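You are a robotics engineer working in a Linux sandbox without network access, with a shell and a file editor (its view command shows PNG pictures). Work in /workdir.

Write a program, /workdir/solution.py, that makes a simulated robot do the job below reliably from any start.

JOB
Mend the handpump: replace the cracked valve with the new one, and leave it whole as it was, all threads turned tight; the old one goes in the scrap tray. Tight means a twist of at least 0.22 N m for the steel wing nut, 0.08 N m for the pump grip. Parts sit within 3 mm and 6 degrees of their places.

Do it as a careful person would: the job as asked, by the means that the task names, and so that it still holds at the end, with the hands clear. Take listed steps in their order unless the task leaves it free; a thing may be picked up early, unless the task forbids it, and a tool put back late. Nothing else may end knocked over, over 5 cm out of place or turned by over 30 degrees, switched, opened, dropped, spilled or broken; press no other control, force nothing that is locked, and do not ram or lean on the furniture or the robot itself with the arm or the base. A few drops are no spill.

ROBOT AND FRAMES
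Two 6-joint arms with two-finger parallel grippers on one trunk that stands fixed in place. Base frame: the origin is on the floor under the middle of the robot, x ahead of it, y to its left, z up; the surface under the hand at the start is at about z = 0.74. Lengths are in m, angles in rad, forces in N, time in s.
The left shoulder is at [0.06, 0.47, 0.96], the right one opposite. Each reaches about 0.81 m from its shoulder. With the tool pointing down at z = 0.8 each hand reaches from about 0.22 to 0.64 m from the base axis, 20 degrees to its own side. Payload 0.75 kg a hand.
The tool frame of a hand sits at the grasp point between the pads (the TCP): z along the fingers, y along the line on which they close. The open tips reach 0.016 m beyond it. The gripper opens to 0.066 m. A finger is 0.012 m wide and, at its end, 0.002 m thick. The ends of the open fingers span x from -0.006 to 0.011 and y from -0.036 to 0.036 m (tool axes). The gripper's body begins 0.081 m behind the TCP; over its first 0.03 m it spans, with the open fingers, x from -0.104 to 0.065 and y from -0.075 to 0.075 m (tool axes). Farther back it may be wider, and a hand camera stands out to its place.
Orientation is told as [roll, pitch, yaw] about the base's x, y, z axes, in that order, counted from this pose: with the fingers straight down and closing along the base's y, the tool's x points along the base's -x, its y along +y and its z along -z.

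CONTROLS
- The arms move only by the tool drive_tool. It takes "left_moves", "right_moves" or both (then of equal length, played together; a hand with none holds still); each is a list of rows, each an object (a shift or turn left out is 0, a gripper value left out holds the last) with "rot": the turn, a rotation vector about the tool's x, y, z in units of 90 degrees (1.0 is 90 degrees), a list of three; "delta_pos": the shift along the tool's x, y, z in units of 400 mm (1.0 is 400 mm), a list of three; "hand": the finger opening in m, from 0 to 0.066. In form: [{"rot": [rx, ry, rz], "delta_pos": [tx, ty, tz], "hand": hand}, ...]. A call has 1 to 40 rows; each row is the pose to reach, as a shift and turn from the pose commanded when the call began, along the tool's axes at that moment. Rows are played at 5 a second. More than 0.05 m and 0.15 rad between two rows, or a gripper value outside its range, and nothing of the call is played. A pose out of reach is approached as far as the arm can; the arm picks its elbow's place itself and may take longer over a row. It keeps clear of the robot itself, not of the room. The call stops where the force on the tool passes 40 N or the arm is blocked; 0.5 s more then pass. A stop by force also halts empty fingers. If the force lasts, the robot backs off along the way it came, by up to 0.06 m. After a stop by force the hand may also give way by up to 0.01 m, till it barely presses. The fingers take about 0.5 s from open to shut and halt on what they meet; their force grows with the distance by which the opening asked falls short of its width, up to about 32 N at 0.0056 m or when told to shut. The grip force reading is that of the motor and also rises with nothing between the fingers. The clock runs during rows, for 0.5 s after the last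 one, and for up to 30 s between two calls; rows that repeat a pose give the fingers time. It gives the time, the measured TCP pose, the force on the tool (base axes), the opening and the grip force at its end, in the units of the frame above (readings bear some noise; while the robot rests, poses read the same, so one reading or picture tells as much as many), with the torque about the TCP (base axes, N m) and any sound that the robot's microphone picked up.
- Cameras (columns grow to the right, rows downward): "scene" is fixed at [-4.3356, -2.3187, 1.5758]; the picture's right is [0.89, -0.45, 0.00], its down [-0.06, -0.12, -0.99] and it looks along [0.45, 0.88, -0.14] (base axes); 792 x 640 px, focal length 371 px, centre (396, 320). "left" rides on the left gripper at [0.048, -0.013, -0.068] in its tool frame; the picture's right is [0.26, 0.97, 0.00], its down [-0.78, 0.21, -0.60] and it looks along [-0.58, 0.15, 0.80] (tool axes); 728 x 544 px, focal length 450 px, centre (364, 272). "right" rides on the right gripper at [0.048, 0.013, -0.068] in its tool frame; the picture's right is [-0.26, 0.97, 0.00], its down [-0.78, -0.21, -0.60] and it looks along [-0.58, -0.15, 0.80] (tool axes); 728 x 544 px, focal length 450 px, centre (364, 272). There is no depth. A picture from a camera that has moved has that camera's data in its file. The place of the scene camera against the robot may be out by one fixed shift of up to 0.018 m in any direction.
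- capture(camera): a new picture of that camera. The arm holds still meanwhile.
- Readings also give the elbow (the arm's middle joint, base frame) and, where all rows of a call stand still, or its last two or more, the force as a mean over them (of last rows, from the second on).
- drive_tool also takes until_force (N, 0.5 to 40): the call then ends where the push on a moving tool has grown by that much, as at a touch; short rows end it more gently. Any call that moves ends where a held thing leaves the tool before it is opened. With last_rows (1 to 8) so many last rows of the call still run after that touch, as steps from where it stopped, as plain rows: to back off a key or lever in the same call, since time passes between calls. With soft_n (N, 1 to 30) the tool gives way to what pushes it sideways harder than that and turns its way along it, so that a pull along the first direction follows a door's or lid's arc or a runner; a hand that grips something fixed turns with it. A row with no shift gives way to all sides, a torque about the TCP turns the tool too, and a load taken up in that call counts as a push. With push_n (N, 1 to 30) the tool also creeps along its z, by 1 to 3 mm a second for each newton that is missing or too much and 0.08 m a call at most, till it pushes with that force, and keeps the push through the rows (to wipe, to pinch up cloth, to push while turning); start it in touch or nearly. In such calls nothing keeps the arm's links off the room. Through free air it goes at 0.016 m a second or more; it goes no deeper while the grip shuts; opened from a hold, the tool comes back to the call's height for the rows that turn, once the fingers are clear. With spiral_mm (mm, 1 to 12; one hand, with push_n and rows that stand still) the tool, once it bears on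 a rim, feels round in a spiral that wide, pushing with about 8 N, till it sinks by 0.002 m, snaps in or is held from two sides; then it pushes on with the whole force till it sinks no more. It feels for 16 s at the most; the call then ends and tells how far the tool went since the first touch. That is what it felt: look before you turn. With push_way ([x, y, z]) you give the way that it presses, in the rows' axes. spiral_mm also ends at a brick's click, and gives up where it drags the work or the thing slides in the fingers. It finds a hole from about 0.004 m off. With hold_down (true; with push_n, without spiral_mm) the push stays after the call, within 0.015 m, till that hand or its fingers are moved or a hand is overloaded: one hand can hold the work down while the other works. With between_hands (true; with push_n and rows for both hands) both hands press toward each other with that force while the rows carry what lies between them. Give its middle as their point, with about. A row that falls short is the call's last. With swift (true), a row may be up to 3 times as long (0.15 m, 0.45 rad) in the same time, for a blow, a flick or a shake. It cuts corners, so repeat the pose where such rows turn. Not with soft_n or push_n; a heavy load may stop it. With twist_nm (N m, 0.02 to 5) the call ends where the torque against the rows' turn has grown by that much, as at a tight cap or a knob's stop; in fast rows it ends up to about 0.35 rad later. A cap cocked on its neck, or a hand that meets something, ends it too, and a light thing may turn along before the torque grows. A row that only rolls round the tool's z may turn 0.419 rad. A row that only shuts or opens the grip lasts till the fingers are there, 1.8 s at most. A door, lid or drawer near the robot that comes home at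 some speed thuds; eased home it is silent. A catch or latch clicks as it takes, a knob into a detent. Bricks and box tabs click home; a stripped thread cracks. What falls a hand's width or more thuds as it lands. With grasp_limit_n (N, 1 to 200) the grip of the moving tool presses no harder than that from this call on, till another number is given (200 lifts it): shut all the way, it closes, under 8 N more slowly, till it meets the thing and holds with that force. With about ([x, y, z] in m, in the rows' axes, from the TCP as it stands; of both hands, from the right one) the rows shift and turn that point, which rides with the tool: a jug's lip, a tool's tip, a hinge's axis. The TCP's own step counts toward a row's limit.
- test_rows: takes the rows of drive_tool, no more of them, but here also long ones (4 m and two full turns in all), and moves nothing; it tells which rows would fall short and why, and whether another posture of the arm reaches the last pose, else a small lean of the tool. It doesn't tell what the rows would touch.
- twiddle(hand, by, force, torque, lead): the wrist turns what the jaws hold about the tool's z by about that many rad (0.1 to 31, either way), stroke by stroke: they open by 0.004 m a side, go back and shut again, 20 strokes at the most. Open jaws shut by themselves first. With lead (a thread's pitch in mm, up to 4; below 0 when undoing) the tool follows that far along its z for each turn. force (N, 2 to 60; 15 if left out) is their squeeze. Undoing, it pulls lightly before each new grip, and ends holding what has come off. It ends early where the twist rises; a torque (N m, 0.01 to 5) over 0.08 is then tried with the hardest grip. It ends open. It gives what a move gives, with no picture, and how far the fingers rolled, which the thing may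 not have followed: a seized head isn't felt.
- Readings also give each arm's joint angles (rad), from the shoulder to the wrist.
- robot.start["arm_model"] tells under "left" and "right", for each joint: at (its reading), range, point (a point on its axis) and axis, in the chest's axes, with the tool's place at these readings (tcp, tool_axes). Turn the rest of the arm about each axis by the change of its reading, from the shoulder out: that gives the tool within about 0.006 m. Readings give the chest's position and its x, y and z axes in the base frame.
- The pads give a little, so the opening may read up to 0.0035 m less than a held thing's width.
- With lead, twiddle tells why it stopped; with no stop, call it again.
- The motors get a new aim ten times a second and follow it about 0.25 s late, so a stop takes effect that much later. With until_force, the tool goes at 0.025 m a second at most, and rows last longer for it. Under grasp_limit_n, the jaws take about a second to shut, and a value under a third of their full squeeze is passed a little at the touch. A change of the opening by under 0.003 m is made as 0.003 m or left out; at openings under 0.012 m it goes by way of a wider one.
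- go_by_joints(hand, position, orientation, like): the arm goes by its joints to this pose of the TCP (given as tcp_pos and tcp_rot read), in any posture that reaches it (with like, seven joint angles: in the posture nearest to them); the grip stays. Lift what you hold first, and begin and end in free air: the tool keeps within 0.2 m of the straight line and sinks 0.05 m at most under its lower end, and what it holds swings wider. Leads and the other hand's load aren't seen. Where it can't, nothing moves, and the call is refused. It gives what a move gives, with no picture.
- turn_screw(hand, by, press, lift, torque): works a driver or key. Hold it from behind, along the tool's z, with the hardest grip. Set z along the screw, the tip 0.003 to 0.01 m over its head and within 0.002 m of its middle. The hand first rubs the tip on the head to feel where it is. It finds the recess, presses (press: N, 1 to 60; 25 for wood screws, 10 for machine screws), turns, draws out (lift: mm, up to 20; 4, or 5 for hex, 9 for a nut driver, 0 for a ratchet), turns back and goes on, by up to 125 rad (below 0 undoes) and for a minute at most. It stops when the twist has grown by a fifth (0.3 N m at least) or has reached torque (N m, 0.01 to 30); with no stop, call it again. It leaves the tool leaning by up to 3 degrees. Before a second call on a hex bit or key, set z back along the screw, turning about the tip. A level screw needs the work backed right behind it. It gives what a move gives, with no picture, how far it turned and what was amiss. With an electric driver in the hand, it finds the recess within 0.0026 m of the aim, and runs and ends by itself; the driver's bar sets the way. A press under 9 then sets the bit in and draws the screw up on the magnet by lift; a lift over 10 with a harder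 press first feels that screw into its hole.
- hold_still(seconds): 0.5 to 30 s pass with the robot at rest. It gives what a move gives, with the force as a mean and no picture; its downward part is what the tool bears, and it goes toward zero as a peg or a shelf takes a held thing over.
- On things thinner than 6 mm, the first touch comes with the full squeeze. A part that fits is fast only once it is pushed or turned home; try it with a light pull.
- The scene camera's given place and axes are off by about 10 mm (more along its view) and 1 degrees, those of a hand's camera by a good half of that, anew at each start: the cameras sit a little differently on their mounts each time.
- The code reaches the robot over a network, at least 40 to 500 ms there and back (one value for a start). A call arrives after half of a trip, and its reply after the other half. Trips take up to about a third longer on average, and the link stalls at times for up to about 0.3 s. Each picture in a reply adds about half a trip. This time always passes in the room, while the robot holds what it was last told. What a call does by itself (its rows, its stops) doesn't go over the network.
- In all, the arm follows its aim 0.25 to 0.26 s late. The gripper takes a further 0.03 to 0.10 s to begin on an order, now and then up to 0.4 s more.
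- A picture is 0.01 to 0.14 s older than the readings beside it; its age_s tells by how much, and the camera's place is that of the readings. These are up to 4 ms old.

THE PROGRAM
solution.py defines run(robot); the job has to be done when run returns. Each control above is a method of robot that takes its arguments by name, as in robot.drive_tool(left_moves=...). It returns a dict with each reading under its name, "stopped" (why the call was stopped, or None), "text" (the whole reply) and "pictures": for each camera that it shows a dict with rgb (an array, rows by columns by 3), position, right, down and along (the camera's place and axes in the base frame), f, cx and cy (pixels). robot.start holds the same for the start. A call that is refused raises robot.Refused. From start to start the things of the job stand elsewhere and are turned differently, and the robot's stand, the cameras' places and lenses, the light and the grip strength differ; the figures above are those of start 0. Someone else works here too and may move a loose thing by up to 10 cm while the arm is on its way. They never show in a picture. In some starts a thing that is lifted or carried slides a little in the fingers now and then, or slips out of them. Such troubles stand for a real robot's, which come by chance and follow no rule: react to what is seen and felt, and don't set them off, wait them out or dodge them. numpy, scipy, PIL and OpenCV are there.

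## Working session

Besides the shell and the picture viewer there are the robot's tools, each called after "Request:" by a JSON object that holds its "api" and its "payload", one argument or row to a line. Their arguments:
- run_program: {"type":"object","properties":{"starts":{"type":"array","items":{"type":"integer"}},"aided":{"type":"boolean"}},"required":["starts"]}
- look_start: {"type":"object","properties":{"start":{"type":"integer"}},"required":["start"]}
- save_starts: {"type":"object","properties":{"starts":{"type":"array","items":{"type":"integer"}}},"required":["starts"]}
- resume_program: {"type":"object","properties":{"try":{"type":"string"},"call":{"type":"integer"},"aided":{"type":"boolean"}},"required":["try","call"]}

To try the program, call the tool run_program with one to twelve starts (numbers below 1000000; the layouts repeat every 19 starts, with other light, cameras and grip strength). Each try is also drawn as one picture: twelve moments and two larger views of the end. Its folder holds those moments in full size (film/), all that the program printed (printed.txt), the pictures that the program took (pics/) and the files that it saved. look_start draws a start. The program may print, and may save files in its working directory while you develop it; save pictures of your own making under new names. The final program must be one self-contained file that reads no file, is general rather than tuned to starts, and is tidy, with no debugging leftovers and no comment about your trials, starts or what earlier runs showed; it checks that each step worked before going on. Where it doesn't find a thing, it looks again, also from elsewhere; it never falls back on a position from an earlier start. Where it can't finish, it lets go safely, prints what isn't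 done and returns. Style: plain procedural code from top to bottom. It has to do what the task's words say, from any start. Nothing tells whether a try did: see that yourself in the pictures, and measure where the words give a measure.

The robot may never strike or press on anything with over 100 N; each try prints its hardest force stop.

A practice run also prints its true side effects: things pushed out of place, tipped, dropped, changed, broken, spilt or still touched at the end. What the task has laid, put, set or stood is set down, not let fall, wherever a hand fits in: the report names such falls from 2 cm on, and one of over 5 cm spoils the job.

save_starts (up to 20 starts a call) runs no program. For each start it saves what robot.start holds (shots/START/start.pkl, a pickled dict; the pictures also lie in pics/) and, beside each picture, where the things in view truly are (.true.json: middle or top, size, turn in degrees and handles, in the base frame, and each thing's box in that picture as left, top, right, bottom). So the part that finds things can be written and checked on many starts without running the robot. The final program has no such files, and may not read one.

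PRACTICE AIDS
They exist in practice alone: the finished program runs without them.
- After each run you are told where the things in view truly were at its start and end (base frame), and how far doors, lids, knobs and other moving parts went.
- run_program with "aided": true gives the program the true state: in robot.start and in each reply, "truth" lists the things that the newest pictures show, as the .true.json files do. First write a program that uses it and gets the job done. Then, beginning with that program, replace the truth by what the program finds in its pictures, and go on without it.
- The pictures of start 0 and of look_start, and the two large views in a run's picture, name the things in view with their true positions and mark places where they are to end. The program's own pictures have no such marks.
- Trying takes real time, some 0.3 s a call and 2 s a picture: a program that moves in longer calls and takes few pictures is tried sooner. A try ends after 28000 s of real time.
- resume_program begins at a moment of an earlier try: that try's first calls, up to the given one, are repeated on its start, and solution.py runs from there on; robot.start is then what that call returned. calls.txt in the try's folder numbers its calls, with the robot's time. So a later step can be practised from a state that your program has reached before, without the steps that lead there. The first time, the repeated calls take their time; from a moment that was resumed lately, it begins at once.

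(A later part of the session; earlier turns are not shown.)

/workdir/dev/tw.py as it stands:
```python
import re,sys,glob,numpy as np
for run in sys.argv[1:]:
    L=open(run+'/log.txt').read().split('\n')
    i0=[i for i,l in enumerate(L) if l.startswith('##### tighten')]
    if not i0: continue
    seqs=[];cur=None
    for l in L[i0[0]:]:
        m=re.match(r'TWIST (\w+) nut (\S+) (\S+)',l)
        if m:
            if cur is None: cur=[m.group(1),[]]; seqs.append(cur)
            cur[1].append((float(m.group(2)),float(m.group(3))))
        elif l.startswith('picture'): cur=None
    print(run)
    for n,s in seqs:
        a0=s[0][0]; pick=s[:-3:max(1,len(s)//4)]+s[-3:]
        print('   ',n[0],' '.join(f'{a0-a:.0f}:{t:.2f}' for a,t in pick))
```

Request:
{"api": "run_program", "payload": {
  "starts": [0,1,3,18,7,9,11,13,15,16,17,4],
  "aided": true
}}

```text
start 0: the program ran to its end; ended at 1340 s after 495 calls; force stops 0; side effects: none; picture: runs/043_start0/film.png
truly, at the start (base frame, m): new valve middle [0.357, -0.06, 0.751], turned -46.0 degrees; pump barrel middle [0.49, 0.1, 0.82], turned -90.0 degrees; pump cover middle [0.49, 0.1, 0.903], turned -90.0 degrees; steel wing nut middle [0.49, 0.04, 0.913], turned -90.0 degrees; scrap top [0.63, -0.2, 0.744], turned -90.0 degrees
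truly, at the end (base frame, m): pump barrel middle [0.49, 0.101, 0.82], turned -91.0 degrees; pump plunger middle [0.491, 0.101, 0.875], turned -87.0 degrees; spout head middle [0.466, 0.1, 0.875], turned -90.0 degrees; pump cover middle [0.491, 0.101, 0.903], turned -90.0 degrees; steel wing nut middle [0.49, 0.16, 0.913], turned -32.0 degrees; steel wing nut middle [0.49, 0.04, 0.913], turned 179.0 degrees; pump grip middle [0.491, 0.101, 0.948], turned -87.0 degrees; cracked valve middle [0.63, -0.199, 0.755], turned -131.0 degrees; scrap top [0.63, -0.2, 0.744], turned -90.0 degrees
The pump is mended.

start 1: the program ran to its end; ended at 1410 s after 493 calls; force stops 0; side effects: none; picture: runs/043_start1/film.png
truly, at the start (base frame, m): new valve middle [0.37, 0.133, 0.751], turned -93.0 degrees; pump barrel middle [0.49, 0.1, 0.82], turned -90.0 degrees; pump plunger middle [0.49, 0.1, 0.875], turned -90.0 degrees; spout head middle [0.467, 0.1, 0.875], turned -90.0 degrees; pump cover middle [0.49, 0.1, 0.903], turned -90.0 degrees; steel wing nut middle [0.49, 0.16, 0.913], turned -90.0 degrees; steel wing nut middle [0.49, 0.04, 0.913], turned -90.0 degrees; pump grip middle [0.49, 0.1, 0.948], turned -90.0 degrees; scrap top [0.507, -0.151, 0.744], turned 131.0 degrees; scrap tray middle [0.507, -0.151, 0.755], turned 131.0 degrees
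truly, at the end (base frame, m): pump barrel middle [0.49, 0.1, 0.82], turned -91.0 degrees; pump plunger middle [0.49, 0.1, 0.875], turned -90.0 degrees; spout head middle [0.466, 0.1, 0.875], turned -90.0 degrees; pump cover middle [0.49, 0.101, 0.903], turned -91.0 degrees; steel wing nut middle [0.49, 0.16, 0.913], turned 151.0 degrees; steel wing nut middle [0.49, 0.04, 0.913], turned 70.0 degrees; pump grip middle [0.49, 0.1, 0.948], turned -90.0 degrees; cracked valve middle [0.506, -0.15, 0.755], turned 4.0 degrees
The pump is mended.

start 3: the program ran to its end; ended at 1215 s after 463 calls; force stops 0; side effects: none; picture: runs/043_start3/film.png
truly, at the start (base frame, m): new valve middle [0.365, 0.164, 0.751], turned -94.0 degrees; pump barrel middle [0.49, 0.15, 0.82], turned -90.0 degrees; spout head middle [0.467, 0.15, 0.875], turned -90.0 degrees; pump cover middle [0.49, 0.15, 0.903], turned -90.0 degrees; steel wing nut middle [0.49, 0.21, 0.913], turned -90.0 degrees; pump grip middle [0.49, 0.15, 0.948], turned -90.0 degrees; scrap top [0.63, -0.15, 0.744], turned -90.0 degrees
truly, at the end (base frame, m): pump barrel middle [0.49, 0.15, 0.82], turned -91.0 degrees; pump plunger middle [0.49, 0.149, 0.875], turned -90.0 degrees; spout head middle [0.467, 0.15, 0.875], turned -90.0 degrees; pump cover middle [0.49, 0.15, 0.903], turned -90.0 degrees; steel wing nut middle [0.49, 0.21, 0.913], turned -31.0 degrees; steel wing nut middle [0.49, 0.09, 0.913], turned -141.0 degrees; pump grip middle [0.49, 0.149, 0.948], turned -90.0 degrees; cracked valve middle [0.632, -0.15, 0.755], turned -134.0 degrees; scrap top [0.63, -0.15, 0.744], turned -90.0 degrees
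The pump is mended.

start 18: the program ran to its end; ended at 1261 s after 468 calls; force stops 0; side effects: none; picture: runs/043_start18/film.png
truly, at the start (base frame, m): new valve middle [0.441, -0.02, 0.751], turned 71.0 degrees; pump barrel middle [0.49, 0.15, 0.82], turned -90.0 degrees; spout head middle [0.467, 0.15, 0.875], turned -90.0 degrees; pump cover middle [0.49, 0.15, 0.903], turned -90.0 degrees; steel wing nut middle [0.49, 0.21, 0.913], turned -90.0 degrees; steel wing nut middle [0.49, 0.09, 0.913], turned -90.0 degrees; pump grip middle [0.49, 0.15, 0.948], turned -90.0 degrees; scrap top [0.63, -0.15, 0.744], turned -90.0 degrees
truly, at the end (base frame, m): pump barrel middle [0.49, 0.15, 0.82], turned -91.0 degrees; pump plunger middle [0.49, 0.15, 0.875], turned -91.0 degrees; spout head middle [0.467, 0.151, 0.875], turned -91.0 degrees; pump cover middle [0.49, 0.151, 0.903], turned -91.0 degrees; steel wing nut middle [0.49, 0.21, 0.913], turned -31.0 degrees; steel wing nut middle [0.49, 0.09, 0.913], turned -135.0 degrees; pump grip middle [0.49, 0.15, 0.948], turned -91.0 degrees; cracked valve middle [0.631, -0.148, 0.755], turned -126.0 degrees; scrap top [0.63, -0.15, 0.744], turned -90.0 degrees
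The pump is mended.

start 7: the program ran to its end; ended at 718 s after 241 calls; force stops 0; side effects: none; picture: runs/043_start7/film.png
truly, at the start (base frame, m): new valve middle [0.392, -0.097, 0.751], turned -113.0 degrees; pump barrel middle [0.49, 0.1, 0.82], turned -90.0 degrees; pump plunger middle [0.49, 0.1, 0.875], turned -90.0 degrees; spout head middle [0.467, 0.1, 0.875], turned -90.0 degrees; pump cover middle [0.49, 0.1, 0.903], turned -90.0 degrees; steel wing nut middle [0.49, 0.16, 0.913], turned -90.0 degrees; steel wing nut middle [0.49, 0.04, 0.913], turned -90.0 degrees; pump grip middle [0.49, 0.1, 0.948], turned -90.0 degrees; scrap top [0.63, -0.2, 0.744], turned -90.0 degrees
truly, at the end (base frame, m): new valve middle [0.49, 0.101, 0.787], turned -52.0 degrees; valve cage middle [0.49, 0.1, 0.794], turned -89.0 degrees; pump barrel middle [0.487, 0.442, 0.769], turned 2.0 degrees; pump plunger middle [0.536, 0.265, 0.814], turned 83.0 degrees; spout head middle [0.511, 0.263, 0.8], turned 121.0 degrees; pump cover middle [0.529, 0.238, 0.78], turned 108.0 degrees; steel wing nut middle [0.325, 0.17, 0.751], turned -39.0 degrees; steel wing nut middle [0.309, 0.111, 0.751], turned 156.0 degrees; pump grip middle [0.524, 0.221, 0.758], turned 83.0 degrees; cracked valve middle [0.631, -0.199, 0.755], turned -127.0 degrees; scrap top [0.63, -0.2, 0.744], turned -90.0 degrees
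the left hand has lost what it held
Cannot go on: the pump's upper part is not to be found
Not done: put back barrel, head and cover
Not done: screw on the left wing nut
Not done: screw on the right wing nut
Not done: tighten the wing nuts

start 9: the program ran to its end; ended at 1426 s after 486 calls; force stops 0; side effects: none; picture: runs/043_start9/film.png
truly, at the start (base frame, m): new valve middle [0.377, -0.053, 0.751], turned 2.0 degrees; pump barrel middle [0.49, 0.1, 0.82], turned -90.0 degrees; pump plunger middle [0.49, 0.1, 0.875], turned -90.0 degrees; spout head middle [0.467, 0.1, 0.875], turned -90.0 degrees; pump cover middle [0.49, 0.1, 0.903], turned -90.0 degrees; steel wing nut middle [0.49, 0.16, 0.913], turned -90.0 degrees; steel wing nut middle [0.49, 0.04, 0.913], turned -90.0 degrees; pump grip middle [0.49, 0.1, 0.948], turned -90.0 degrees; scrap top [0.63, -0.2, 0.744], turned -90.0 degrees
truly, at the end (base frame, m): pump barrel middle [0.49, 0.099, 0.82], turned -91.0 degrees; pump plunger middle [0.49, 0.1, 0.875], turned -90.0 degrees; spout head middle [0.467, 0.1, 0.875], turned -91.0 degrees; pump cover middle [0.49, 0.1, 0.903], turned -91.0 degrees; steel wing nut middle [0.49, 0.16, 0.913], turned -31.0 degrees; steel wing nut middle [0.49, 0.04, 0.913], turned -108.0 degrees; pump grip middle [0.49, 0.1, 0.948], turned -90.0 degrees; cracked valve middle [0.631, -0.199, 0.755], turned -141.0 degrees; scrap top [0.63, -0.2, 0.744], turned -90.0 degrees
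The pump is mended.

start 11: the program ran to its end; ended at 1371 s after 522 calls; force stops 0; side effects: none; picture: runs/043_start11/film.png
truly, at the start (base frame, m): new valve middle [0.382, 0.048, 0.751], turned -67.0 degrees; pump barrel middle [0.49, 0.1, 0.82], turned -90.0 degrees; pump plunger middle [0.49, 0.1, 0.875], turned -90.0 degrees; spout head middle [0.467, 0.1, 0.875], turned -90.0 degrees; pump cover middle [0.49, 0.1, 0.903], turned -90.0 degrees; steel wing nut middle [0.49, 0.16, 0.913], turned -90.0 degrees; steel wing nut middle [0.49, 0.04, 0.913], turned -90.0 degrees; pump grip middle [0.49, 0.1, 0.948], turned -90.0 degrees; scrap top [0.63, -0.2, 0.744], turned -90.0 degrees
truly, at the end (base frame, m): pump barrel middle [0.491, 0.1, 0.82], turned -90.0 degrees; pump plunger middle [0.49, 0.1, 0.875], turned -90.0 degrees; spout head middle [0.467, 0.101, 0.875], turned -90.0 degrees; pump cover middle [0.491, 0.101, 0.903], turned -90.0 degrees; steel wing nut middle [0.49, 0.16, 0.913], turned -34.0 degrees; steel wing nut middle [0.49, 0.04, 0.913], turned -2.0 degrees; pump grip middle [0.49, 0.1, 0.948], turned -90.0 degrees; cracked valve middle [0.63, -0.2, 0.755], turned -119.0 degrees; scrap top [0.63, -0.2, 0.744], turned -90.0 degrees
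the tray is not where it was
The pump is mended.

start 13: the program ran to its end; ended at 1352 s after 514 calls; force stops 0; side effects: none; picture: runs/043_start13/film.png
truly, at the start (base frame, m): new valve middle [0.403, -0.125, 0.751], turned 29.0 degrees; pump barrel middle [0.49, 0.1, 0.82], turned -90.0 degrees; spout head middle [0.467, 0.1, 0.875], turned -90.0 degrees; pump cover middle [0.49, 0.1, 0.903], turned -90.0 degrees; steel wing nut middle [0.49, 0.04, 0.913], turned -90.0 degrees; pump grip middle [0.49, 0.1, 0.948], turned -90.0 degrees; scrap top [0.63, -0.2, 0.744], turned -90.0 degrees
truly, at the end (base frame, m): pump barrel middle [0.49, 0.1, 0.82], turned -89.0 degrees; pump plunger middle [0.49, 0.1, 0.875], turned -88.0 degrees; spout head middle [0.468, 0.1, 0.875], turned -90.0 degrees; pump cover middle [0.491, 0.101, 0.903], turned -90.0 degrees; steel wing nut middle [0.49, 0.16, 0.913], turned -32.0 degrees; steel wing nut middle [0.49, 0.04, 0.913], turned 1.0 degrees; pump grip middle [0.49, 0.1, 0.948], turned -87.0 degrees; cracked valve middle [0.63, -0.202, 0.755], turned -128.0 degrees; scrap top [0.63, -0.2, 0.744], turned -90.0 degrees
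The pump is mended.

start 15: the program ran to its end; ended at 1450 s after 502 calls; force stops 0; side effects: none; picture: runs/043_start15/film.png
truly, at the start (base frame, m): new valve middle [0.318, 0.051, 0.751], turned 125.0 degrees; pump barrel middle [0.49, 0.1, 0.82], turned -90.0 degrees; pump plunger middle [0.49, 0.1, 0.875], turned -90.0 degrees; spout head middle [0.467, 0.1, 0.875], turned -90.0 degrees; pump cover middle [0.49, 0.1, 0.903], turned -90.0 degrees; steel wing nut middle [0.49, 0.16, 0.913], turned -90.0 degrees; steel wing nut middle [0.49, 0.04, 0.913], turned -90.0 degrees; pump grip middle [0.49, 0.1, 0.948], turned -90.0 degrees; scrap top [0.63, -0.2, 0.744], turned -90.0 degrees
truly, at the end (base frame, m): pump barrel middle [0.49, 0.1, 0.82], turned -91.0 degrees; pump plunger middle [0.49, 0.1, 0.875], turned -90.0 degrees; spout head middle [0.467, 0.101, 0.875], turned -91.0 degrees; pump cover middle [0.49, 0.101, 0.903], turned -91.0 degrees; steel wing nut middle [0.49, 0.16, 0.913], turned -29.0 degrees; steel wing nut middle [0.49, 0.04, 0.913], turned 94.0 degrees; pump grip middle [0.49, 0.1, 0.948], turned -90.0 degrees; cracked valve middle [0.633, -0.2, 0.755], turned -130.0 degrees; scrap top [0.63, -0.2, 0.744], turned -90.0 degrees
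the right nut is not where it was
The pump is mended.

start 16: the program ran to its end; ended at 1406 s after 487 calls; force stops 0; side effects: none; picture: runs/043_start16/film.png
truly, at the start (base frame, m): new valve middle [0.395, -0.109, 0.751], turned -18.0 degrees; pump barrel middle [0.49, 0.1, 0.82], turned -90.0 degrees; pump plunger middle [0.49, 0.1, 0.875], turned -90.0 degrees; spout head middle [0.467, 0.1, 0.875], turned -90.0 degrees; pump cover middle [0.49, 0.1, 0.903], turned -90.0 degrees; steel wing nut middle [0.49, 0.16, 0.913], turned -90.0 degrees; pump grip middle [0.49, 0.1, 0.948], turned -90.0 degrees; scrap top [0.544, -0.11, 0.744], turned -127.0 degrees
truly, at the end (base frame, m): pump barrel middle [0.49, 0.1, 0.82], turned -90.0 degrees; pump plunger middle [0.49, 0.1, 0.875], turned -91.0 degrees; spout head middle [0.468, 0.101, 0.875], turned -90.0 degrees; pump cover middle [0.491, 0.1, 0.903], turned -90.0 degrees; steel wing nut middle [0.49, 0.16, 0.913], turned -30.0 degrees; steel wing nut middle [0.49, 0.04, 0.913], turned 29.0 degrees; pump grip middle [0.49, 0.1, 0.948], turned -91.0 degrees; cracked valve middle [0.543, -0.112, 0.755], turned -113.0 degrees; scrap top [0.544, -0.11, 0.744], turned -127.0 degrees
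The pump is mended.

start 17: the program ran to its end; ended at 551 s after 175 calls; force stops 0; side effects: none; picture: runs/043_start17/film.png
truly, at the start (base frame, m): new valve middle [0.409, -0.093, 0.751], turned -82.0 degrees; pump barrel middle [0.49, 0.1, 0.82], turned -90.0 degrees; spout head middle [0.467, 0.1, 0.875], turned -90.0 degrees; pump cover middle [0.49, 0.1, 0.903], turned -90.0 degrees; steel wing nut middle [0.49, 0.16, 0.913], turned -90.0 degrees; steel wing nut middle [0.49, 0.04, 0.913], turned -90.0 degrees; pump grip middle [0.49, 0.1, 0.948], turned -90.0 degrees; scrap top [0.545, -0.089, 0.744], turned 177.0 degrees; scrap tray middle [0.545, -0.089, 0.755], turned 177.0 degrees
truly, at the end (base frame, m): pump barrel middle [0.489, 0.33, 0.785], turned -90.0 degrees; spout head middle [0.466, 0.33, 0.84], turned -90.0 degrees; pump cover middle [0.49, 0.33, 0.868], turned -89.0 degrees; pump grip middle [0.49, 0.33, 0.896], turned -94.0 degrees
Cannot go on: the cover does not lie true
Not done: lift off barrel, head and cover
Not done: take out the cage
Not done: put the cracked valve in the scrap tray
Not done: put in the new valve
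Not done: put back the cage
Not done: put back barrel, head and cover
Not done: screw on the left wing nut
Not done: screw on the right wing nut
Not done: tighten the wing nuts

start 4: the program ran to its end; ended at 1270 s after 436 calls; force stops 0; side effects: none; picture: runs/043_start4/film.png
truly, at the start (base frame, m): new valve middle [0.296, 0.049, 0.751], turned 68.0 degrees; pump barrel middle [0.49, 0.3, 0.82], turned -90.0 degrees; spout head middle [0.467, 0.3, 0.875], turned -90.0 degrees; pump cover middle [0.49, 0.3, 0.903], turned -90.0 degrees; steel wing nut middle [0.49, 0.36, 0.913], turned -90.0 degrees; steel wing nut middle [0.49, 0.24, 0.913], turned -90.0 degrees; pump grip middle [0.49, 0.3, 0.948], turned -90.0 degrees
truly, at the end (base frame, m): pump barrel middle [0.49, 0.3, 0.82], turned -90.0 degrees; spout head middle [0.467, 0.301, 0.875], turned -91.0 degrees; pump cover middle [0.49, 0.3, 0.903], turned -91.0 degrees; steel wing nut middle [0.49, 0.36, 0.913], turned -10.0 degrees; steel wing nut middle [0.49, 0.24, 0.913], turned 59.0 degrees; pump grip middle [0.49, 0.3, 0.948], turned -89.0 degrees; crusher crank middle [0.539, -0.512, 0.773], turned -2.0 degrees
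The pump is mended.
```

```bash
cd /workdir; python dev/helix.py runs/043_start*; python dev/tw.py runs/043_start* | cut -c1-260
```

```text
/043_start0 after left phase 1.18-1.20 err 0.07 n=22 final z 0.14 yaw -32.0 put-on [(-30.0, 0.909)]
/043_start0 after right phase 0.13-0.17 err 0.00 n=8 final z -0.17 yaw 179.0 put-on [(-68.0, 0.909)]
/043_start1 after left phase 0.55-0.59 err 0.00 n=10 final z 0.16 yaw 151.0 put-on [(153.0, 0.909)]
/043_start1 after right phase 0.52-0.52 err 0.00 n=15 final z -0.17 yaw 70.0 put-on [(177.0, 0.909)]
043_start11 after left phase 1.19-1.21 err 0.06 n=22 final z 0.14 yaw -34.0 put-on [(-32.0, 0.909)]
043_start11 after right phase 0.76-0.77 err 0.01 n=15 final z -0.17 yaw -2.0 put-on [(110.0, 0.909)]
043_start13 after left phase 1.20-1.20 err 0.01 n=23 final z 0.15 yaw -32.0 put-on [(-30.0, 0.909)]
043_start13 after right phase 0.76-0.76 err 0.00 n=16 final z -0.17 yaw 1.0 put-on [(110.0, 0.909)]
043_start15 after left phase 1.19-1.20 err 0.00 n=29 final z 0.16 yaw -29.0 put-on [(-28.0, 0.909)]
043_start15 after right phase 0.42-0.44 err 0.07 n=19 final z -0.18 yaw 94.0 put-on [(-161.0, 0.909)]
043_start16 after left phase 1.18-1.21 err 0.06 n=23 final z 0.16 yaw -30.0 put-on [(-30.0, 0.909)]
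043_start16 after right phase 0.66-0.66 err 0.01 n=16 final z -0.18 yaw 29.0 put-on [(120.0, 0.909)]
043_start18 after left phase 1.18-1.20 err 0.07 n=24 final z 0.14 yaw -31.0 put-on [(-29.0, 0.909)]
043_start18 after right phase 1.23-1.24 err 0.01 n=15 final z -0.17 yaw -135.0 put-on [(-37.0, 0.909)]
/043_start3 after left phase 1.19-1.21 err 0.05 n=22 final z 0.15 yaw -31.0 put-on [(-30.0, 0.909)]
/043_start3 after right phase 0.00-0.03 err 0.01 n=9 final z -0.16 yaw -141.0 put-on [(-39.0, 0.909)]
/043_start4 after left phase 1.12-1.13 err 0.06 n=22 final z 0.16 yaw -10.0 put-on [(-9.0, 0.909)]
/043_start4 after right phase 0.55-0.56 err 0.01 n=15 final z -0.17 yaw 59.0 put-on [(150.0, 0.909)]
/043_start9 after left phase 1.19-1.21 err 0.06 n=22 final z 0.15 yaw -31.0 put-on [(-30.0, 0.909)]
/043_start9 after right phase 1.13-1.14 err 0.00 n=15 final z -0.17 yaw -108.0 put-on [(-2.0, 0.909)]
runs/043_start0
    l 0:0.21 10:0.33 17:0.45 23:0.50 26:0.55 27:0.54 28:0.60
    r 0:0.19 2:0.30 4:0.29 6:0.31 8:0.36 10:0.66 11:0.89
    l 0:0.26 23:0.33 48:0.33 72:0.42 90:0.45 92:0.47 94:0.50
    l 0:0.34 17:0.55 34:0.60 50:0.70 60:0.70 63:0.77 64:1.29
    r 0:0.64
runs/043_start1
    l 0:0.27 9:0.38 16:0.45 22:0.47 25:0.55 26:0.57 27:0.62
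    r 0:0.24 2:0.29 4:0.32 7:0.32 9:0.37 10:0.60 12:0.81
    l 0:0.22 22:0.27 45:0.31 67:0.36 85:0.37 88:0.42 90:0.43
    l 0:0.21 14:0.44 28:0.51 43:0.61 57:0.67 59:0.62 61:1.32
runs/043_start11
    l 0:0.21 10:0.31 18:0.40 23:0.53 26:0.58 27:0.55 27:0.61
    r 0:0.20 2:0.25 5:0.30 7:0.33 9:0.36 12:0.32 13:0.85
    l 0:0.22 26:0.29 54:0.29 81:0.39 107:0.42 110:0.46 112:0.44
    l 0:0.27 17:0.55 34:0.54 51:0.65 63:0.72 65:0.95 66:1.21
    r 0:0.68
runs/043_start13
    l 0:0.26 10:0.38 18:0.48 24:0.53 26:0.51 27:0.54 28:0.60
    r 0:0.27 2:0.25 4:0.14 7:0.29 9:0.31 11:0.49 12:1.07
    l 0:0.20 21:0.26 44:0.35 66:0.41 86:0.41 88:0.45 91:0.46
    l 0:0.44 17:0.50 34:0.60 50:0.68 60:0.74 62:1.13 62:1.23
    r 0:0.23 6:0.29 13:0.35 21:0.26 24:0.31 27:0.34 29:0.25
    r 0:0.68 1:0.94
runs/043_start15
    l 0:0.23 10:0.28 18:0.35 25:0.52 29:0.57 30:0.53 31:0.61
    r 0:0.15 5:0.26 10:0.35 15:0.23 20:0.27 23:0.24 27:0.11
    r 0:0.11 6:0.15 12:0.13 17:0.16 23:0.09 26:0.03 29:0.03
    l 0:0.21 19:0.20 38:0.28 58:0.34 78:0.38 80:0.41 83:0.43
    l 0:0.40 15:0.49 29:0.49 44:0.58 56:0.67 58:0.66 59:1.23
    r 0:0.78
runs/043_start16
    l 0:0.28 8:0.38 15:0.44 21:0.52 24:0.56 25:0.53 26:0.60
    r 0:0.04 6:0.09 11:0.09 14:0.16 16:0.13 18:0.16
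    r 0:0.63
    l 0:0.19 12:0.25 24:0.28 36:0.32 48:0.29 51:0.32 53:0.34
    l 0:0.14 14:0.37 29:0.38 44:0.50 56:0.54 58:0.64 59:1.62
    r 0:0.48 1:0.65
runs/043_start18
    l 0:0.23 11:0.40 19:0.51 25:0.55 28:0.58 28:0.60 29:0.62
    r 0:0.37 1:0.65
    l 0:0.21 19:0.21 39:0.24 58:0.30 73:0.36 76:0.36 78:0.37
    l 0:0.38 17:0.41 34:0.47 51:0.57 62:0.60 65:0.75 66:1.17
    r 0:0.83
runs/043_start3
    l 0:0.29 11:0.32 19:0.45 25:0.55 30:0.56 31:0.58 32:0.63
    r 0:0.21 2:0.25 5:0.25 7:0.27 9:0.43 10:0.92
    l 0:0.22 21:0.21 44:0.27 66:0.27 88:0.35 90:0.37 93:0.37
    l 0:0.38 17:0.42 33:0.48 50:0.53 62:0.66 64:0.61 65:1.39
    r 0:0.56
runs/043_start4
    l 0:0.26 9:0.35 16:0.41 22:0.51 26:0.54 26:0.53 27:0.60
    r 0:0.59
    l 0:0.25 14:0.25 29:0.21 43:0.33 56:0.39 58:0.43 60:0.37
    l 0:0.27 19:0.41 35:0.42 53:0.52 62:0.60 64:0.58 66:1.05
    r 0:0.53 1:0.74
runs/043_start9
    l 0:0.24 13:0.36 22:0.52 29:0.58 32:0.57 33:0.59 34:0.63
    r 0:0.20 4:0.23 9:0.29 14:0.37 16:0.32 18:0.76
    l 0:0.23 22:0.26 44:0.26 66:0.38 81:0.40 83:0.43 86:0.40
    l 0:0.35 15:0.47 30:0.50 44:0.59 56:0.66 59:0.65 60:1.48
    r 0:0.68
```

```bash
cd /workdir; cat dev/p72_stack.py; grep -v TRUTH runs/043_start17/log.txt | tail -60 | cut -c1-220
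```

```text
# ---------------------------------------------------------------- the pump's upper part
# Barrel, head, cover and plunger are lifted as one stack, by the barrel and from the side. The barrel is
# held low, so that the loose head stays clear of the fingers even if it slides in them.

SIDE_GRASP = pose([0, 0, 0.081], tool_axes(np.radians(-80), np.radians(74))) @ pose([0, 0, -0.01])
BARREL_WIDTH = 0.0565
PLUNGER_DROP = 0.018  # how far the plunger sinks once it is off the cage
LIFTED = 0.168  # the barrel's foot is then well above the rods
ON_BENCH = -SEAT_FLOOR
LUGS_FOOT = 0.129


def backed(hand, distance):
    """A side grasp's pose, drawn back level."""
    return pose(-distance * unit(hand[:3, 2] * [1, 1, 0]) + 0.05 * distance * UP) @ hand


def stack_park(arm):
    """The pose on the bench at which the stack can be left."""
    options = []
    for x in np.arange(-0.1, 0.07, 0.02):
        for y in (0.23, 0.25, 0.27):
            for yaw in np.radians([0, 10, 20, 30, 40]):
                at = spun(yaw, [x, y, ON_BENCH])
                hand = at @ SIDE_GRASP
                options.append((0.5 * yaw + abs(x) + 3 * y, [above(hand, 0.01), above(backed(hand, 0.12), 0.01),
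                                                             above(hand, LIFTED - ON_BENCH)], at))
    best = best_of(arm, options, BARREL_WIDTH)
    if best is None:
        raise Trouble("there is no room on the bench for the pump's upper part")
    return best[2]


def see_stack(arm, view):
    """Note how barrel, cover and grip stand. Tells whether they are there."""
    things = arm["things"]
    before = things["barrel"]["at"]
    if not best_fit(arm, view, "barrel", [before], STANDING, (12, 6, 3)):
        return False
    for name in ("cover", "grip"):
        things[name]["at"] = things["barrel"]["at"] @ inverse(before) @ things[name]["at"]
    at = things["barrel"]["at"]
    riding = [above(at, 0.021)] + [at @ about(HOMES[name], [-0.175 * np.sign(HOMES[name][1]), 0, 0]) for name in NUTS]
    if not (best_fit(arm, view, "cover", [things["cover"]["at"], at], [0.01, 0.01, 0.1, 0.004, 0.004, 0.001], (14, 8, 4, 3))
            or best_fit(arm, view, "cover", riding, ANY_WAY, (14, 8, 4, 3))):
        return False
    turned = [things["grip"]["at"] @ spun(yaw) for yaw in (0.0, 0.3, -0.3, 0.6, -0.6)]
    best_fit(arm, view, "grip", turned, [0.01, 0.01, 0.1, 0.004, 0.004, 0.001], (14, 8, 4, 3))
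    return True


def cover_miss(things):
    """How far the cover's holes are from those of the head."""
    holes = [HOMES[name] for name in NUTS]
    return np.linalg.norm(apply(place_of(things["cover"]), holes) - apply(place_of(things["barrel"]), holes), axis=1).max()


def square_cover(arm):
    """Take the cover by one end and lay it true on the head."""
    things = arm["things"]
    at, goal = things["cover"]["at"], things["barrel"]["at"]
    grasps = [tips_at([0, y, 0.152], tool_axes(azimuth, lean)) for y in (-0.055, 0.055)
              for azimuth in (-np.pi / 2, np.pi / 2) for lean in LEANS]
    way = best_of(arm, [(awkwardness(arm, at @ grasp), [at @ grasp, above(at @ grasp, HOVER), goal @ grasp], grasp)
                        for grasp in grasps], 0.062, ["cover", "barrel", "base"], wanted=0.006)
    if way is None:
        raise Trouble("the hand cannot get at the cover")
    go(arm, way[1][1], 0.062)
    glide(arm, way[1][0], 0.008)
    set_grip(arm, 0.0)
    hand = goal @ inverse(at) @ pose(at[:3, 0] * ((hand_at(arm) - way[1][0])[:3, 3] @ -at[:3, 0])) @ pose(hand_at(arm)[:3, 3], way[1][0][:3, :3])
    riding = max(apply(at, HOMES[name])[2] for name in NUTS) - apply(goal, COVER_TOP * UP)[2]
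    lead = glide(arm, above(hand, max(riding, 0.0) + 0.001), 0.002)
    lead = glide(arm, above(hand, max(riding, 0.0) + 0.0005), 0.002, lead)
    glide(arm, hand, 0.003, lead)
    set_grip(arm, 0.062)
    things["cover"]["at"] = goal
    glide(arm, above(hand, HOVER), 0.012)


def square_grip(arm):
    """Turn the pump's grip back to how it stood, by shutting the fingers on it."""
    grip = arm["things"]["grip"]
    grasps = [tips_at(0.206 * UP, tool_axes(azimuth, lean)) for azimuth in (0, np.pi) for lean in LEANS]
    way = best_of(arm, [(awkwardness(arm, grasp), [grasp, above(grasp, HOVER)]) for grasp in grasps], 0.05)
    if way and abs(wrap(yaw_of(grip["at"]), np.pi)) > np.radians(3.5):
        go(arm, way[1][1], 0.05)
        glide(arm, way[1][0], 0.008)
        set_grip(arm, 0.018)
        set_grip(arm, 0.05)
        grip["at"] = np.eye(4)
        glide(arm, way[1][1], 0.012)


def grasp_stack(arm):
    things = arm["things"]
    hand = things["barrel"]["at"] @ SIDE_GRASP
    go(arm, above(backed(hand, 0.12), 0.01), OPEN)
    lead = glide(arm, backed(hand, 0.05), 0.012)
    glide(arm, hand, 0.005, lead)
    set_grip(arm, 0.0)
    if abs(arm["gap"] - BARREL_WIDTH) > 0.004:
        leave_stack(arm)
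        raise Slipped("the fingers missed the barrel")
    count_as_held(arm, STACKED)
    arm["load"] = 1.0


def leave_stack(arm):
    hand = hand_at(arm)
    set_grip(arm, OPEN)
    glide(arm, backed(hand, 0.05), 0.008)
    glide(arm, above(backed(hand, 0.12), 0.01), 0.015)


def move_stack(arm, at, step):
    """Take the held stack to a pose, slowly enough for the loose cover to stay put."""
    glide(arm, at @ inverse(arm["things"]["barrel"]["in_hand"]), step)


def see_stack_in_hand(arm):
    """Note how far the barrel has slid down in the fingers. Tells whether the head is still well clear of them."""
    things, view = arm["things"], look(arm)
    maps, at, scores = edge_maps(view, 1.0), place_of(things["barrel"]), []
    solids = [dict(HEAD[0], edges=CREASES)] + SPOUT + moved(BARREL, np.eye(4), HIDES)
    hiding = moved(fingers(view["gap"]), hand_at(arm), HIDES)
    slides = np.arange(-0.004, 0.04, 0.001)
    for slide in slides:
        _, pixels, normals, _, _ = visible_edges(view, moved(solids, above(at, -slide)) + hiding, view["camera"], 4.0)
        columns, rows = (pixels + 1).astype(int).T
        scores.append(maps[way_of(normals), rows, columns].sum() / max(len(rows), 40))
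    note("slide", slides[np.argmax(scores)].round(3), round(max(scores), 2), np.sort(scores)[-8].round(2))  #dev
    for name in STACKED:
        note_place(things[name], above(place_of(things[name]), -slides[np.argmax(scores)]))
    slid = (inverse(things["barrel"]["in_hand"]) - SIDE_GRASP)[2, 3]
    return slid < 0.016 and abs(arm["gap"] - arm["width"]) < 0.0012


def release_stack(arm, at):
    """Let the stack down the last bit to where it is to stand, and draw the hand back."""
    things = arm["things"]
    move_stack(arm, above(at, 0.004), 0.004)
    arm["load"] = 0.0
    glide(arm, above(hand_at(arm), at[2, 3] - place_of(things["barrel"])[2, 3]), 0.002)
    count_as_let_go(arm)
    motion = at @ inverse(things["barrel"]["at"])
    for name in STACKED:
        things[name]["at"] = motion @ things[name]["at"]
    sink_plunger(things)
    leave_stack(arm)


def sink_plunger(things):
    """Note that the plunger rests on the cage in the pump, and hangs from the cover anywhere else."""
    barrel, grip = place_of(things["barrel"]), place_of(things["grip"])
    drop = 0.0 if at_home(things, "barrel", 0.01) else PLUNGER_DROP
    note_place(things["grip"], above(grip, barrel[2, 3] - drop - grip[2, 3]))


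def raise_stack(arm):
    """Lift the stack from where it stands to above the rods. If it slides too far, it is stood there again."""
    things = arm["things"]
    start = things["barrel"]["at"]
    grasp_stack(arm)
    for height, step in ((start[2, 3] + 0.035, 0.004), (LIFTED, 0.007)):
        move_stack(arm, above(start, height - start[2, 3]), step)
        sink_plunger(things)
        if not see_stack_in_hand(arm):
            stand_stack(arm, start)
            raise Slipped("the barrel has slid in the fingers")


def stand_stack(arm, at):
    """Let the held stack down on the pump or on the bench, from straight above."""
    if at[2, 3] > ON_BENCH / 2 and place_of(arm["things"]["barrel"])[2, 3] > ROD_TOP - LUGS_FOOT:
        thread_stack(arm)
    elif at[2, 3] < ON_BENCH / 2:
        move_stack(arm, above(at, 0.025), 0.008)
        see_stack_in_hand(arm)
    release_stack(arm, at)


def carry_stack(arm, at):
    """Move the standing stack to a pose on the pump or on the bench."""
    raise_stack(arm)
    move_stack(arm, above(at, LIFTED - at[2, 3]), 0.005)
    see_stack_in_hand(arm)
    stand_stack(arm, at)


def find_stack(arm):
    """Look at the standing stack till it is made out."""
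    things = arm["things"]
    make_way(arm["other"])
    for swing in (0.0, 0.5, -0.5, 0.9, -0.9):
        view = look_at(arm, apply(things["barrel"]["at"], 0.13 * UP), 0.24, 0.1, swing)
        if view and at_home(things, "barrel", 0.01):
            sight_pump(arm, view, without=["cover", "grip"])
        if view and see_stack(arm, view):
            note("cover miss", cover_miss(things), "grip yaw", np.degrees(yaw_of(things["grip"]["at"])))  #dev
            return
    raise Trouble("the pump's upper part is not to be found")


def check_stack(arm):
    """Look at the standing stack, and see to it that its cover lies true."""
    for _ in range(4):
        find_stack(arm)
        if cover_miss(arm["things"]) < (0.0025 if at_home(arm["things"], "barrel", 0.01) else 0.0012):
            return
        square_cover(arm)
    raise Trouble("the cover does not lie true")


def watch_stack(arm, swings):
    """Have the other arm's camera measure, from two sides, how the held stack hangs over the rods."""
    things, other = arm["things"], arm["other"]
    at = place_of(things["barrel"])
    pivot, total, pull = apply(at, 0.135 * UP), np.diag(1 / np.square(ANY_WAY)), np.zeros(6)
    for swing in swings:
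        view = look_at(other, 0.1 * UP, 0.28, 0.4, swing)
        if view and any(sight_pump(other, view, rough) for rough in (False, True)):
            motion, share, _, covariance = fit(view, moved(things["barrel"]["solids"], at), view["camera"], pivot, ANY_WAY,
                                               (16, 8, 4, 3), scenery(other, view, ["barrel"]), 3.0)
            along = np.r_[0, 0, 0, 0.01 * (pivot - view["camera"][:3, 3])]
            information = np.linalg.inv(covariance + np.outer(along, along)) * (share > 0.5)
            note("watch", round(share, 2), view["camera"][:3, 3], (apply(motion, pivot) - pivot) * 1000, np.degrees(turn_vector(motion[:3, :3])))  #dev
            total, pull = total + information, pull + information @ np.r_[turn_vector(motion[:3, :3]), apply(motion, pivot) - pivot]
    state = np.linalg.solve(total, pull)
    for name in STACKED:
        note_place(things[name], about(pivot, state[:3], state[3:]) @ place_of(things[name]))
    note_stack(things)  #dev


def note_stack(things):  #dev
    at = place_of(things["barrel"])  #dev
    note("stack head", apply(at, 0.135 * UP) * 1000, "foot", apply(at, 0.035 * UP) * 1000, np.degrees(turn_vector(at[:3, :3])))  #dev


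def thread_stack(arm):
    """Let the held stack down till the rods have gone through head and cover."""
    barrel, swings = arm["things"]["barrel"], [-0.55, 0.55]
    clear = ROD_TOP - LUGS_FOOT + 0.005
    for x, y, yaw in [(0, 0, 0), (0, 0, 0), (1, 0, 0), (-1, 0, 0), (0, 1, 0), (0, -1, 0), (0, 0, 1), (0, 0, -1)] * 2:
        move_stack(arm, pose((clear + 0.018) * UP), 0.007)
        watch_stack(arm, swings)
        swings.reverse()
        hand = spun(0.025 * yaw, [0.0015 * x, 0.0015 * y, 0]) @ inverse(barrel["in_hand"])
        lead = home_in(arm, above(hand, clear), 0.008)
        for start, end in ((clear, clear - 0.013), (clear - 0.013, clear - 0.029)):
            glide(arm, above(hand, end), 0.002, lead, above(hand, start))
            note_stack(arm["things"])  #dev
            if place_of(barrel)[2, 3] > end + 0.003:
                break
        else:
            return
    raise Trouble("the pump's upper part does not go down the rods")


   leg [-0.    0.11  0.19] 0.0
   leg [-0.09  0.24  0.23] 0.0
   . l t=489.8 n=17 p=[  1.92 173.5  179.11] gap=61.7 F=[ 4.3 -2.6  0.4] T=[0.05 0.   0.06] lag=[-0.07 -2.14  0.47  0.12 -0.35 -0.15]  
   . l t=491.9 n=7 p=[ -0.5  171.71 134.39] gap=61.7 F=[ 0.1 -0.2  1.2] T=[ 0.07  0.04 -0.06] lag=[ 0.23 -0.41 -0.14  0.14  0.03  0.3 ]  
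   . l t=493.1 n=2 p=[ -0.61 171.65 134.14] gap=43.6 F=[-0.3  0.4  2.5] T=[-0.08 -0.01 -0.06] lag=[ 0.2  -0.44 -0.15  0.18  0.03  0.28]  
   . l t=494.2 n=2 p=[ -0.7  171.49 134.39] gap=43.6 F=[-3.4  2.4 -1.7] T=[-0.17 -0.11  0.07] lag=[ 0.27 -0.59 -0.98  0.2   0.03 -0.41]  
   . l t=495.4 n=2 p=[  0.23 170.97 134.53] gap=43.6 F=[-3.4  2.  -1.3] T=[ 0.12 -0.01  0.09] lag=[ 0.24 -0.62 -0.93  0.21 -0.2  -0.43]  
   . l t=496.4 n=2 p=[  0.89 170.7  134.38] gap=43.6 F=[1.1 0.3 3.2] T=[0.1  0.13 0.  ] lag=[ 0.19 -0.67 -0.09  0.22 -0.04 -0.44]  
   . l t=497.7 n=2 p=[  0.47 170.97 133.22] gap=61.7 F=[ 1.7 -0.7  1.3] T=[-0.01  0.04  0.07] lag=[ 0.2  -0.67 -0.33  0.22  0.19 -0.43]  
   . l t=499.4 n=5 p=[ -0.15 171.29 178.6 ] gap=61.7 F=[ 0.6 -1.1 -2.2] T=[-0.05 -0.04  0.07] lag=[-0.34 -1.93 -0.9   0.18  0.03 -0.37]  
   leg [-0.    0.11  0.19] 0.0
   leg [-0.    0.17  0.18] 0.0
   . l t=506.1 n=17 p=[-91.39 242.44 230.4 ] gap=65.7 F=[ 3.7 -0.7  0. ] T=[ 0.05  0.02 -0.03] lag=[-0.17 -1.52  0.11 -0.09 -0.17  0.74]  
picture 39 left t=506.1
refit barrel 0.97 248 0.12 [ -0.64 230.83 -34.75] yaw 1.2 moved [-0.11 -0.09 -0.02] [-0.02 -0.03  0.04]
refit cover 0.98 144 0.11 [  0.34 230.43 -34.94] yaw 1.8 moved [ 0.98 -0.41 -0.18] [0.04 0.01 0.57]
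refit grip 1.0 219 0.17 [  0.94 230.82 -52.7 ] yaw -2.9 moved [ 2.5  -0.84  0.02] [-0.   -0.08  0.05]
cover miss 0.0017056419402231517 grip yaw -2.8866923103884092
   leg [0.   0.11 0.19] 0.0
   leg [-0.09  0.24  0.23] 0.0
   . l t=512.4 n=17 p=[  2.63 171.97 178.67] gap=61.7 F=[ 5.  -3.   0.3] T=[0.07 0.06 0.05] lag=[-0.21 -1.94  0.05  0.03 -0.13 -0.17]  
   . l t=514.5 n=7 p=[  2.5  171.64 135.4 ] gap=61.7 F=[ 0.8 -0.3  1.1] T=[ 0.    0.01 -0.05] lag=[ 0.22 -0.48  0.19  0.01 -0.38  0.35]  
   . l t=515.8 n=2 p=[  1.91 171.74 134.23] gap=43.6 F=[-0.9  0.3  2.5] T=[-0.05 -0.02 -0.02] lag=[ 0.21 -0.5  -0.02 -0.01 -0.21  0.35]  
   . l t=517.1 n=3 p=[  1.41 171.91 134.58] gap=43.6 F=[ 5.3 -1.4 -1.6] T=[-0.11  0.   -0.01] lag=[ 0.3  -2.11  0.14  0.36 -0.06 -0.59]  
   . l t=518.2 n=2 p=[ -0.64 172.15 134.43] gap=43.6 F=[ 5.8 -1.6 -1.1] T=[ 0.19 -0.03  0.01] lag=[ 0.26 -2.1   0.01  0.34 -0.03  0.04]  
   . l t=519.3 n=2 p=[ -0.73 171.54 134.87] gap=43.6 F=[ 1.8  1.5 -3.9] T=[ 0.07 -0.03 -0.16] lag=[ 0.23 -2.02 -0.88  0.14  0.02  0.91]  
   . l t=520.6 n=2 p=[ -0.12 171.23 137.61] gap=61.7 F=[ 0.3  0.5 -1.3] T=[ 0.    0.   -0.07] lag=[ 0.24 -1.67 -0.91  0.13  0.1   0.53]  
   . l t=522.3 n=5 p=[  0.98 171.9  179.13] gap=61.7 F=[ 0.1 -0.5 -2.1] T=[0.08 0.04 0.05] lag=[ 0.26 -2.02 -0.67  0.12  0.07 -0.28]  
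   leg [0.   0.11 0.19] 0.0
   leg [0.   0.17 0.18] 0.0
   . l t=528.9 n=17 p=[-92.9  241.65 230.53] gap=65.7 F=[ 2.3 -1.   0.1] T=[ 0.06  0.01 -0.07] lag=[-0.26 -1.35 -0.06  0.05 -0.19  0.56]  
picture 40 left t=528.9
refit barrel 0.96 241 0.12 [ -0.65 230.84 -34.8 ] yaw 1.1 moved [-0.    0.   -0.05] [ 0.05 -0.02 -0.12]
refit cover 0.99 162 0.11 [ -1.24 230.17 -35.07] yaw 1.9 moved [-0.6  -0.66 -0.27] [ 0.06 -0.05  0.83]
refit grip 0.97 214 0.16 [ -0.46 230.49 -52.95] yaw -3.0 moved [-1.4  -0.34 -0.21] [-0.01 -0.14  0.04]
cover miss 0.001835906497956263 grip yaw -2.9662437540787385
   leg [-0.    0.11  0.19] 0.0
   leg [-0.09  0.24  0.23] 0.0
   . l t=535.3 n=17 p=[  0.64 173.92 180.15] gap=61.7 F=[ 4.4 -1.1  0. ] T=[0.04 0.01 0.  ] lag=[-0.05 -1.62 -0.13 -0.11 -0.31 -0.06]  
   . l t=537.4 n=7 p=[ -0.49 171.2  133.74] gap=61.7 F=[ 0.2 -0.1  1.1] T=[ 0.06  0.04 -0.05] lag=[ 0.2  -0.35 -0.34  0.25  0.06  0.02]  
   . l t=538.7 n=2 p=[ -0.48 171.09 133.29] gap=43.6 F=[-0.5  1.1  2.7] T=[-0.05 -0.08 -0.09] lag=[ 0.19 -0.41 -0.32  0.25  0.08  0.02]  
   . l t=540.0 n=3 p=[ -0.94 171.27 133.46] gap=43.6 F=[-4.6  1.6 -1.5] T=[-0.13 -0.14  0.05] lag=[-0.47 -0.78 -0.66  0.32 -0.28 -0.72]  
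   . l t=541.0 n=2 p=[ -0.   171.48 133.3 ] gap=43.6 F=[ 5.3 -2.4 -1.5] T=[0.08 0.05 0.02] lag=[-0.54 -2.15 -0.02  0.39 -0.22 -0.82]  
   . l t=542.1 n=2 p=[ -0.76 172.58 134.25] gap=43.6 F=[ 0.4 -0.4 -4.5] T=[ 0.02 -0.01  0.02] lag=[-0.36 -1.91 -1.08  0.04  0.15 -0.23]  
   . l t=543.4 n=2 p=[  0.36 173.07 135.76] gap=61.7 F=[ 2.3 -1.5 -1.6] T=[0.03 0.04 0.03] lag=[-0.24 -1.74 -1.06  0.02  0.28 -0.11]  
   . l t=545.1 n=5 p=[ -0.94 173.   177.95] gap=61.7 F=[ 1.4  0.2 -1.6] T=[-0.05 -0.04 -0.01] lag=[ 0.32 -1.7  -1.27 -0.01  0.25  0.26]  
Traceback (most recent call last):
  File "solution.py", line 2155, in run
    step(left)
    ~~~~^^^^^^
  File "solution.py", line 2068, in open_pump
    check_stack(arm)
    ~~~~~~~~~~~^^^^^
  File "solution.py", line 1907, in check_stack
    raise Trouble("the cover does not lie true")
<run_path>.Trouble: the cover does not lie true

   leg [-0.06  0.17  0.19] 0.0
   leg [-0.    0.17  0.18] 0.0
   . l t=550.9 n=21 p=[-187.8   361.41  360.96] gap=61.7 F=[ 2.4 -1.   2. ] T=[-0.01 -0.03 -0.04] lag=[-0.58 -0.82 -0.14  0.08  0.13  0.12]  
```

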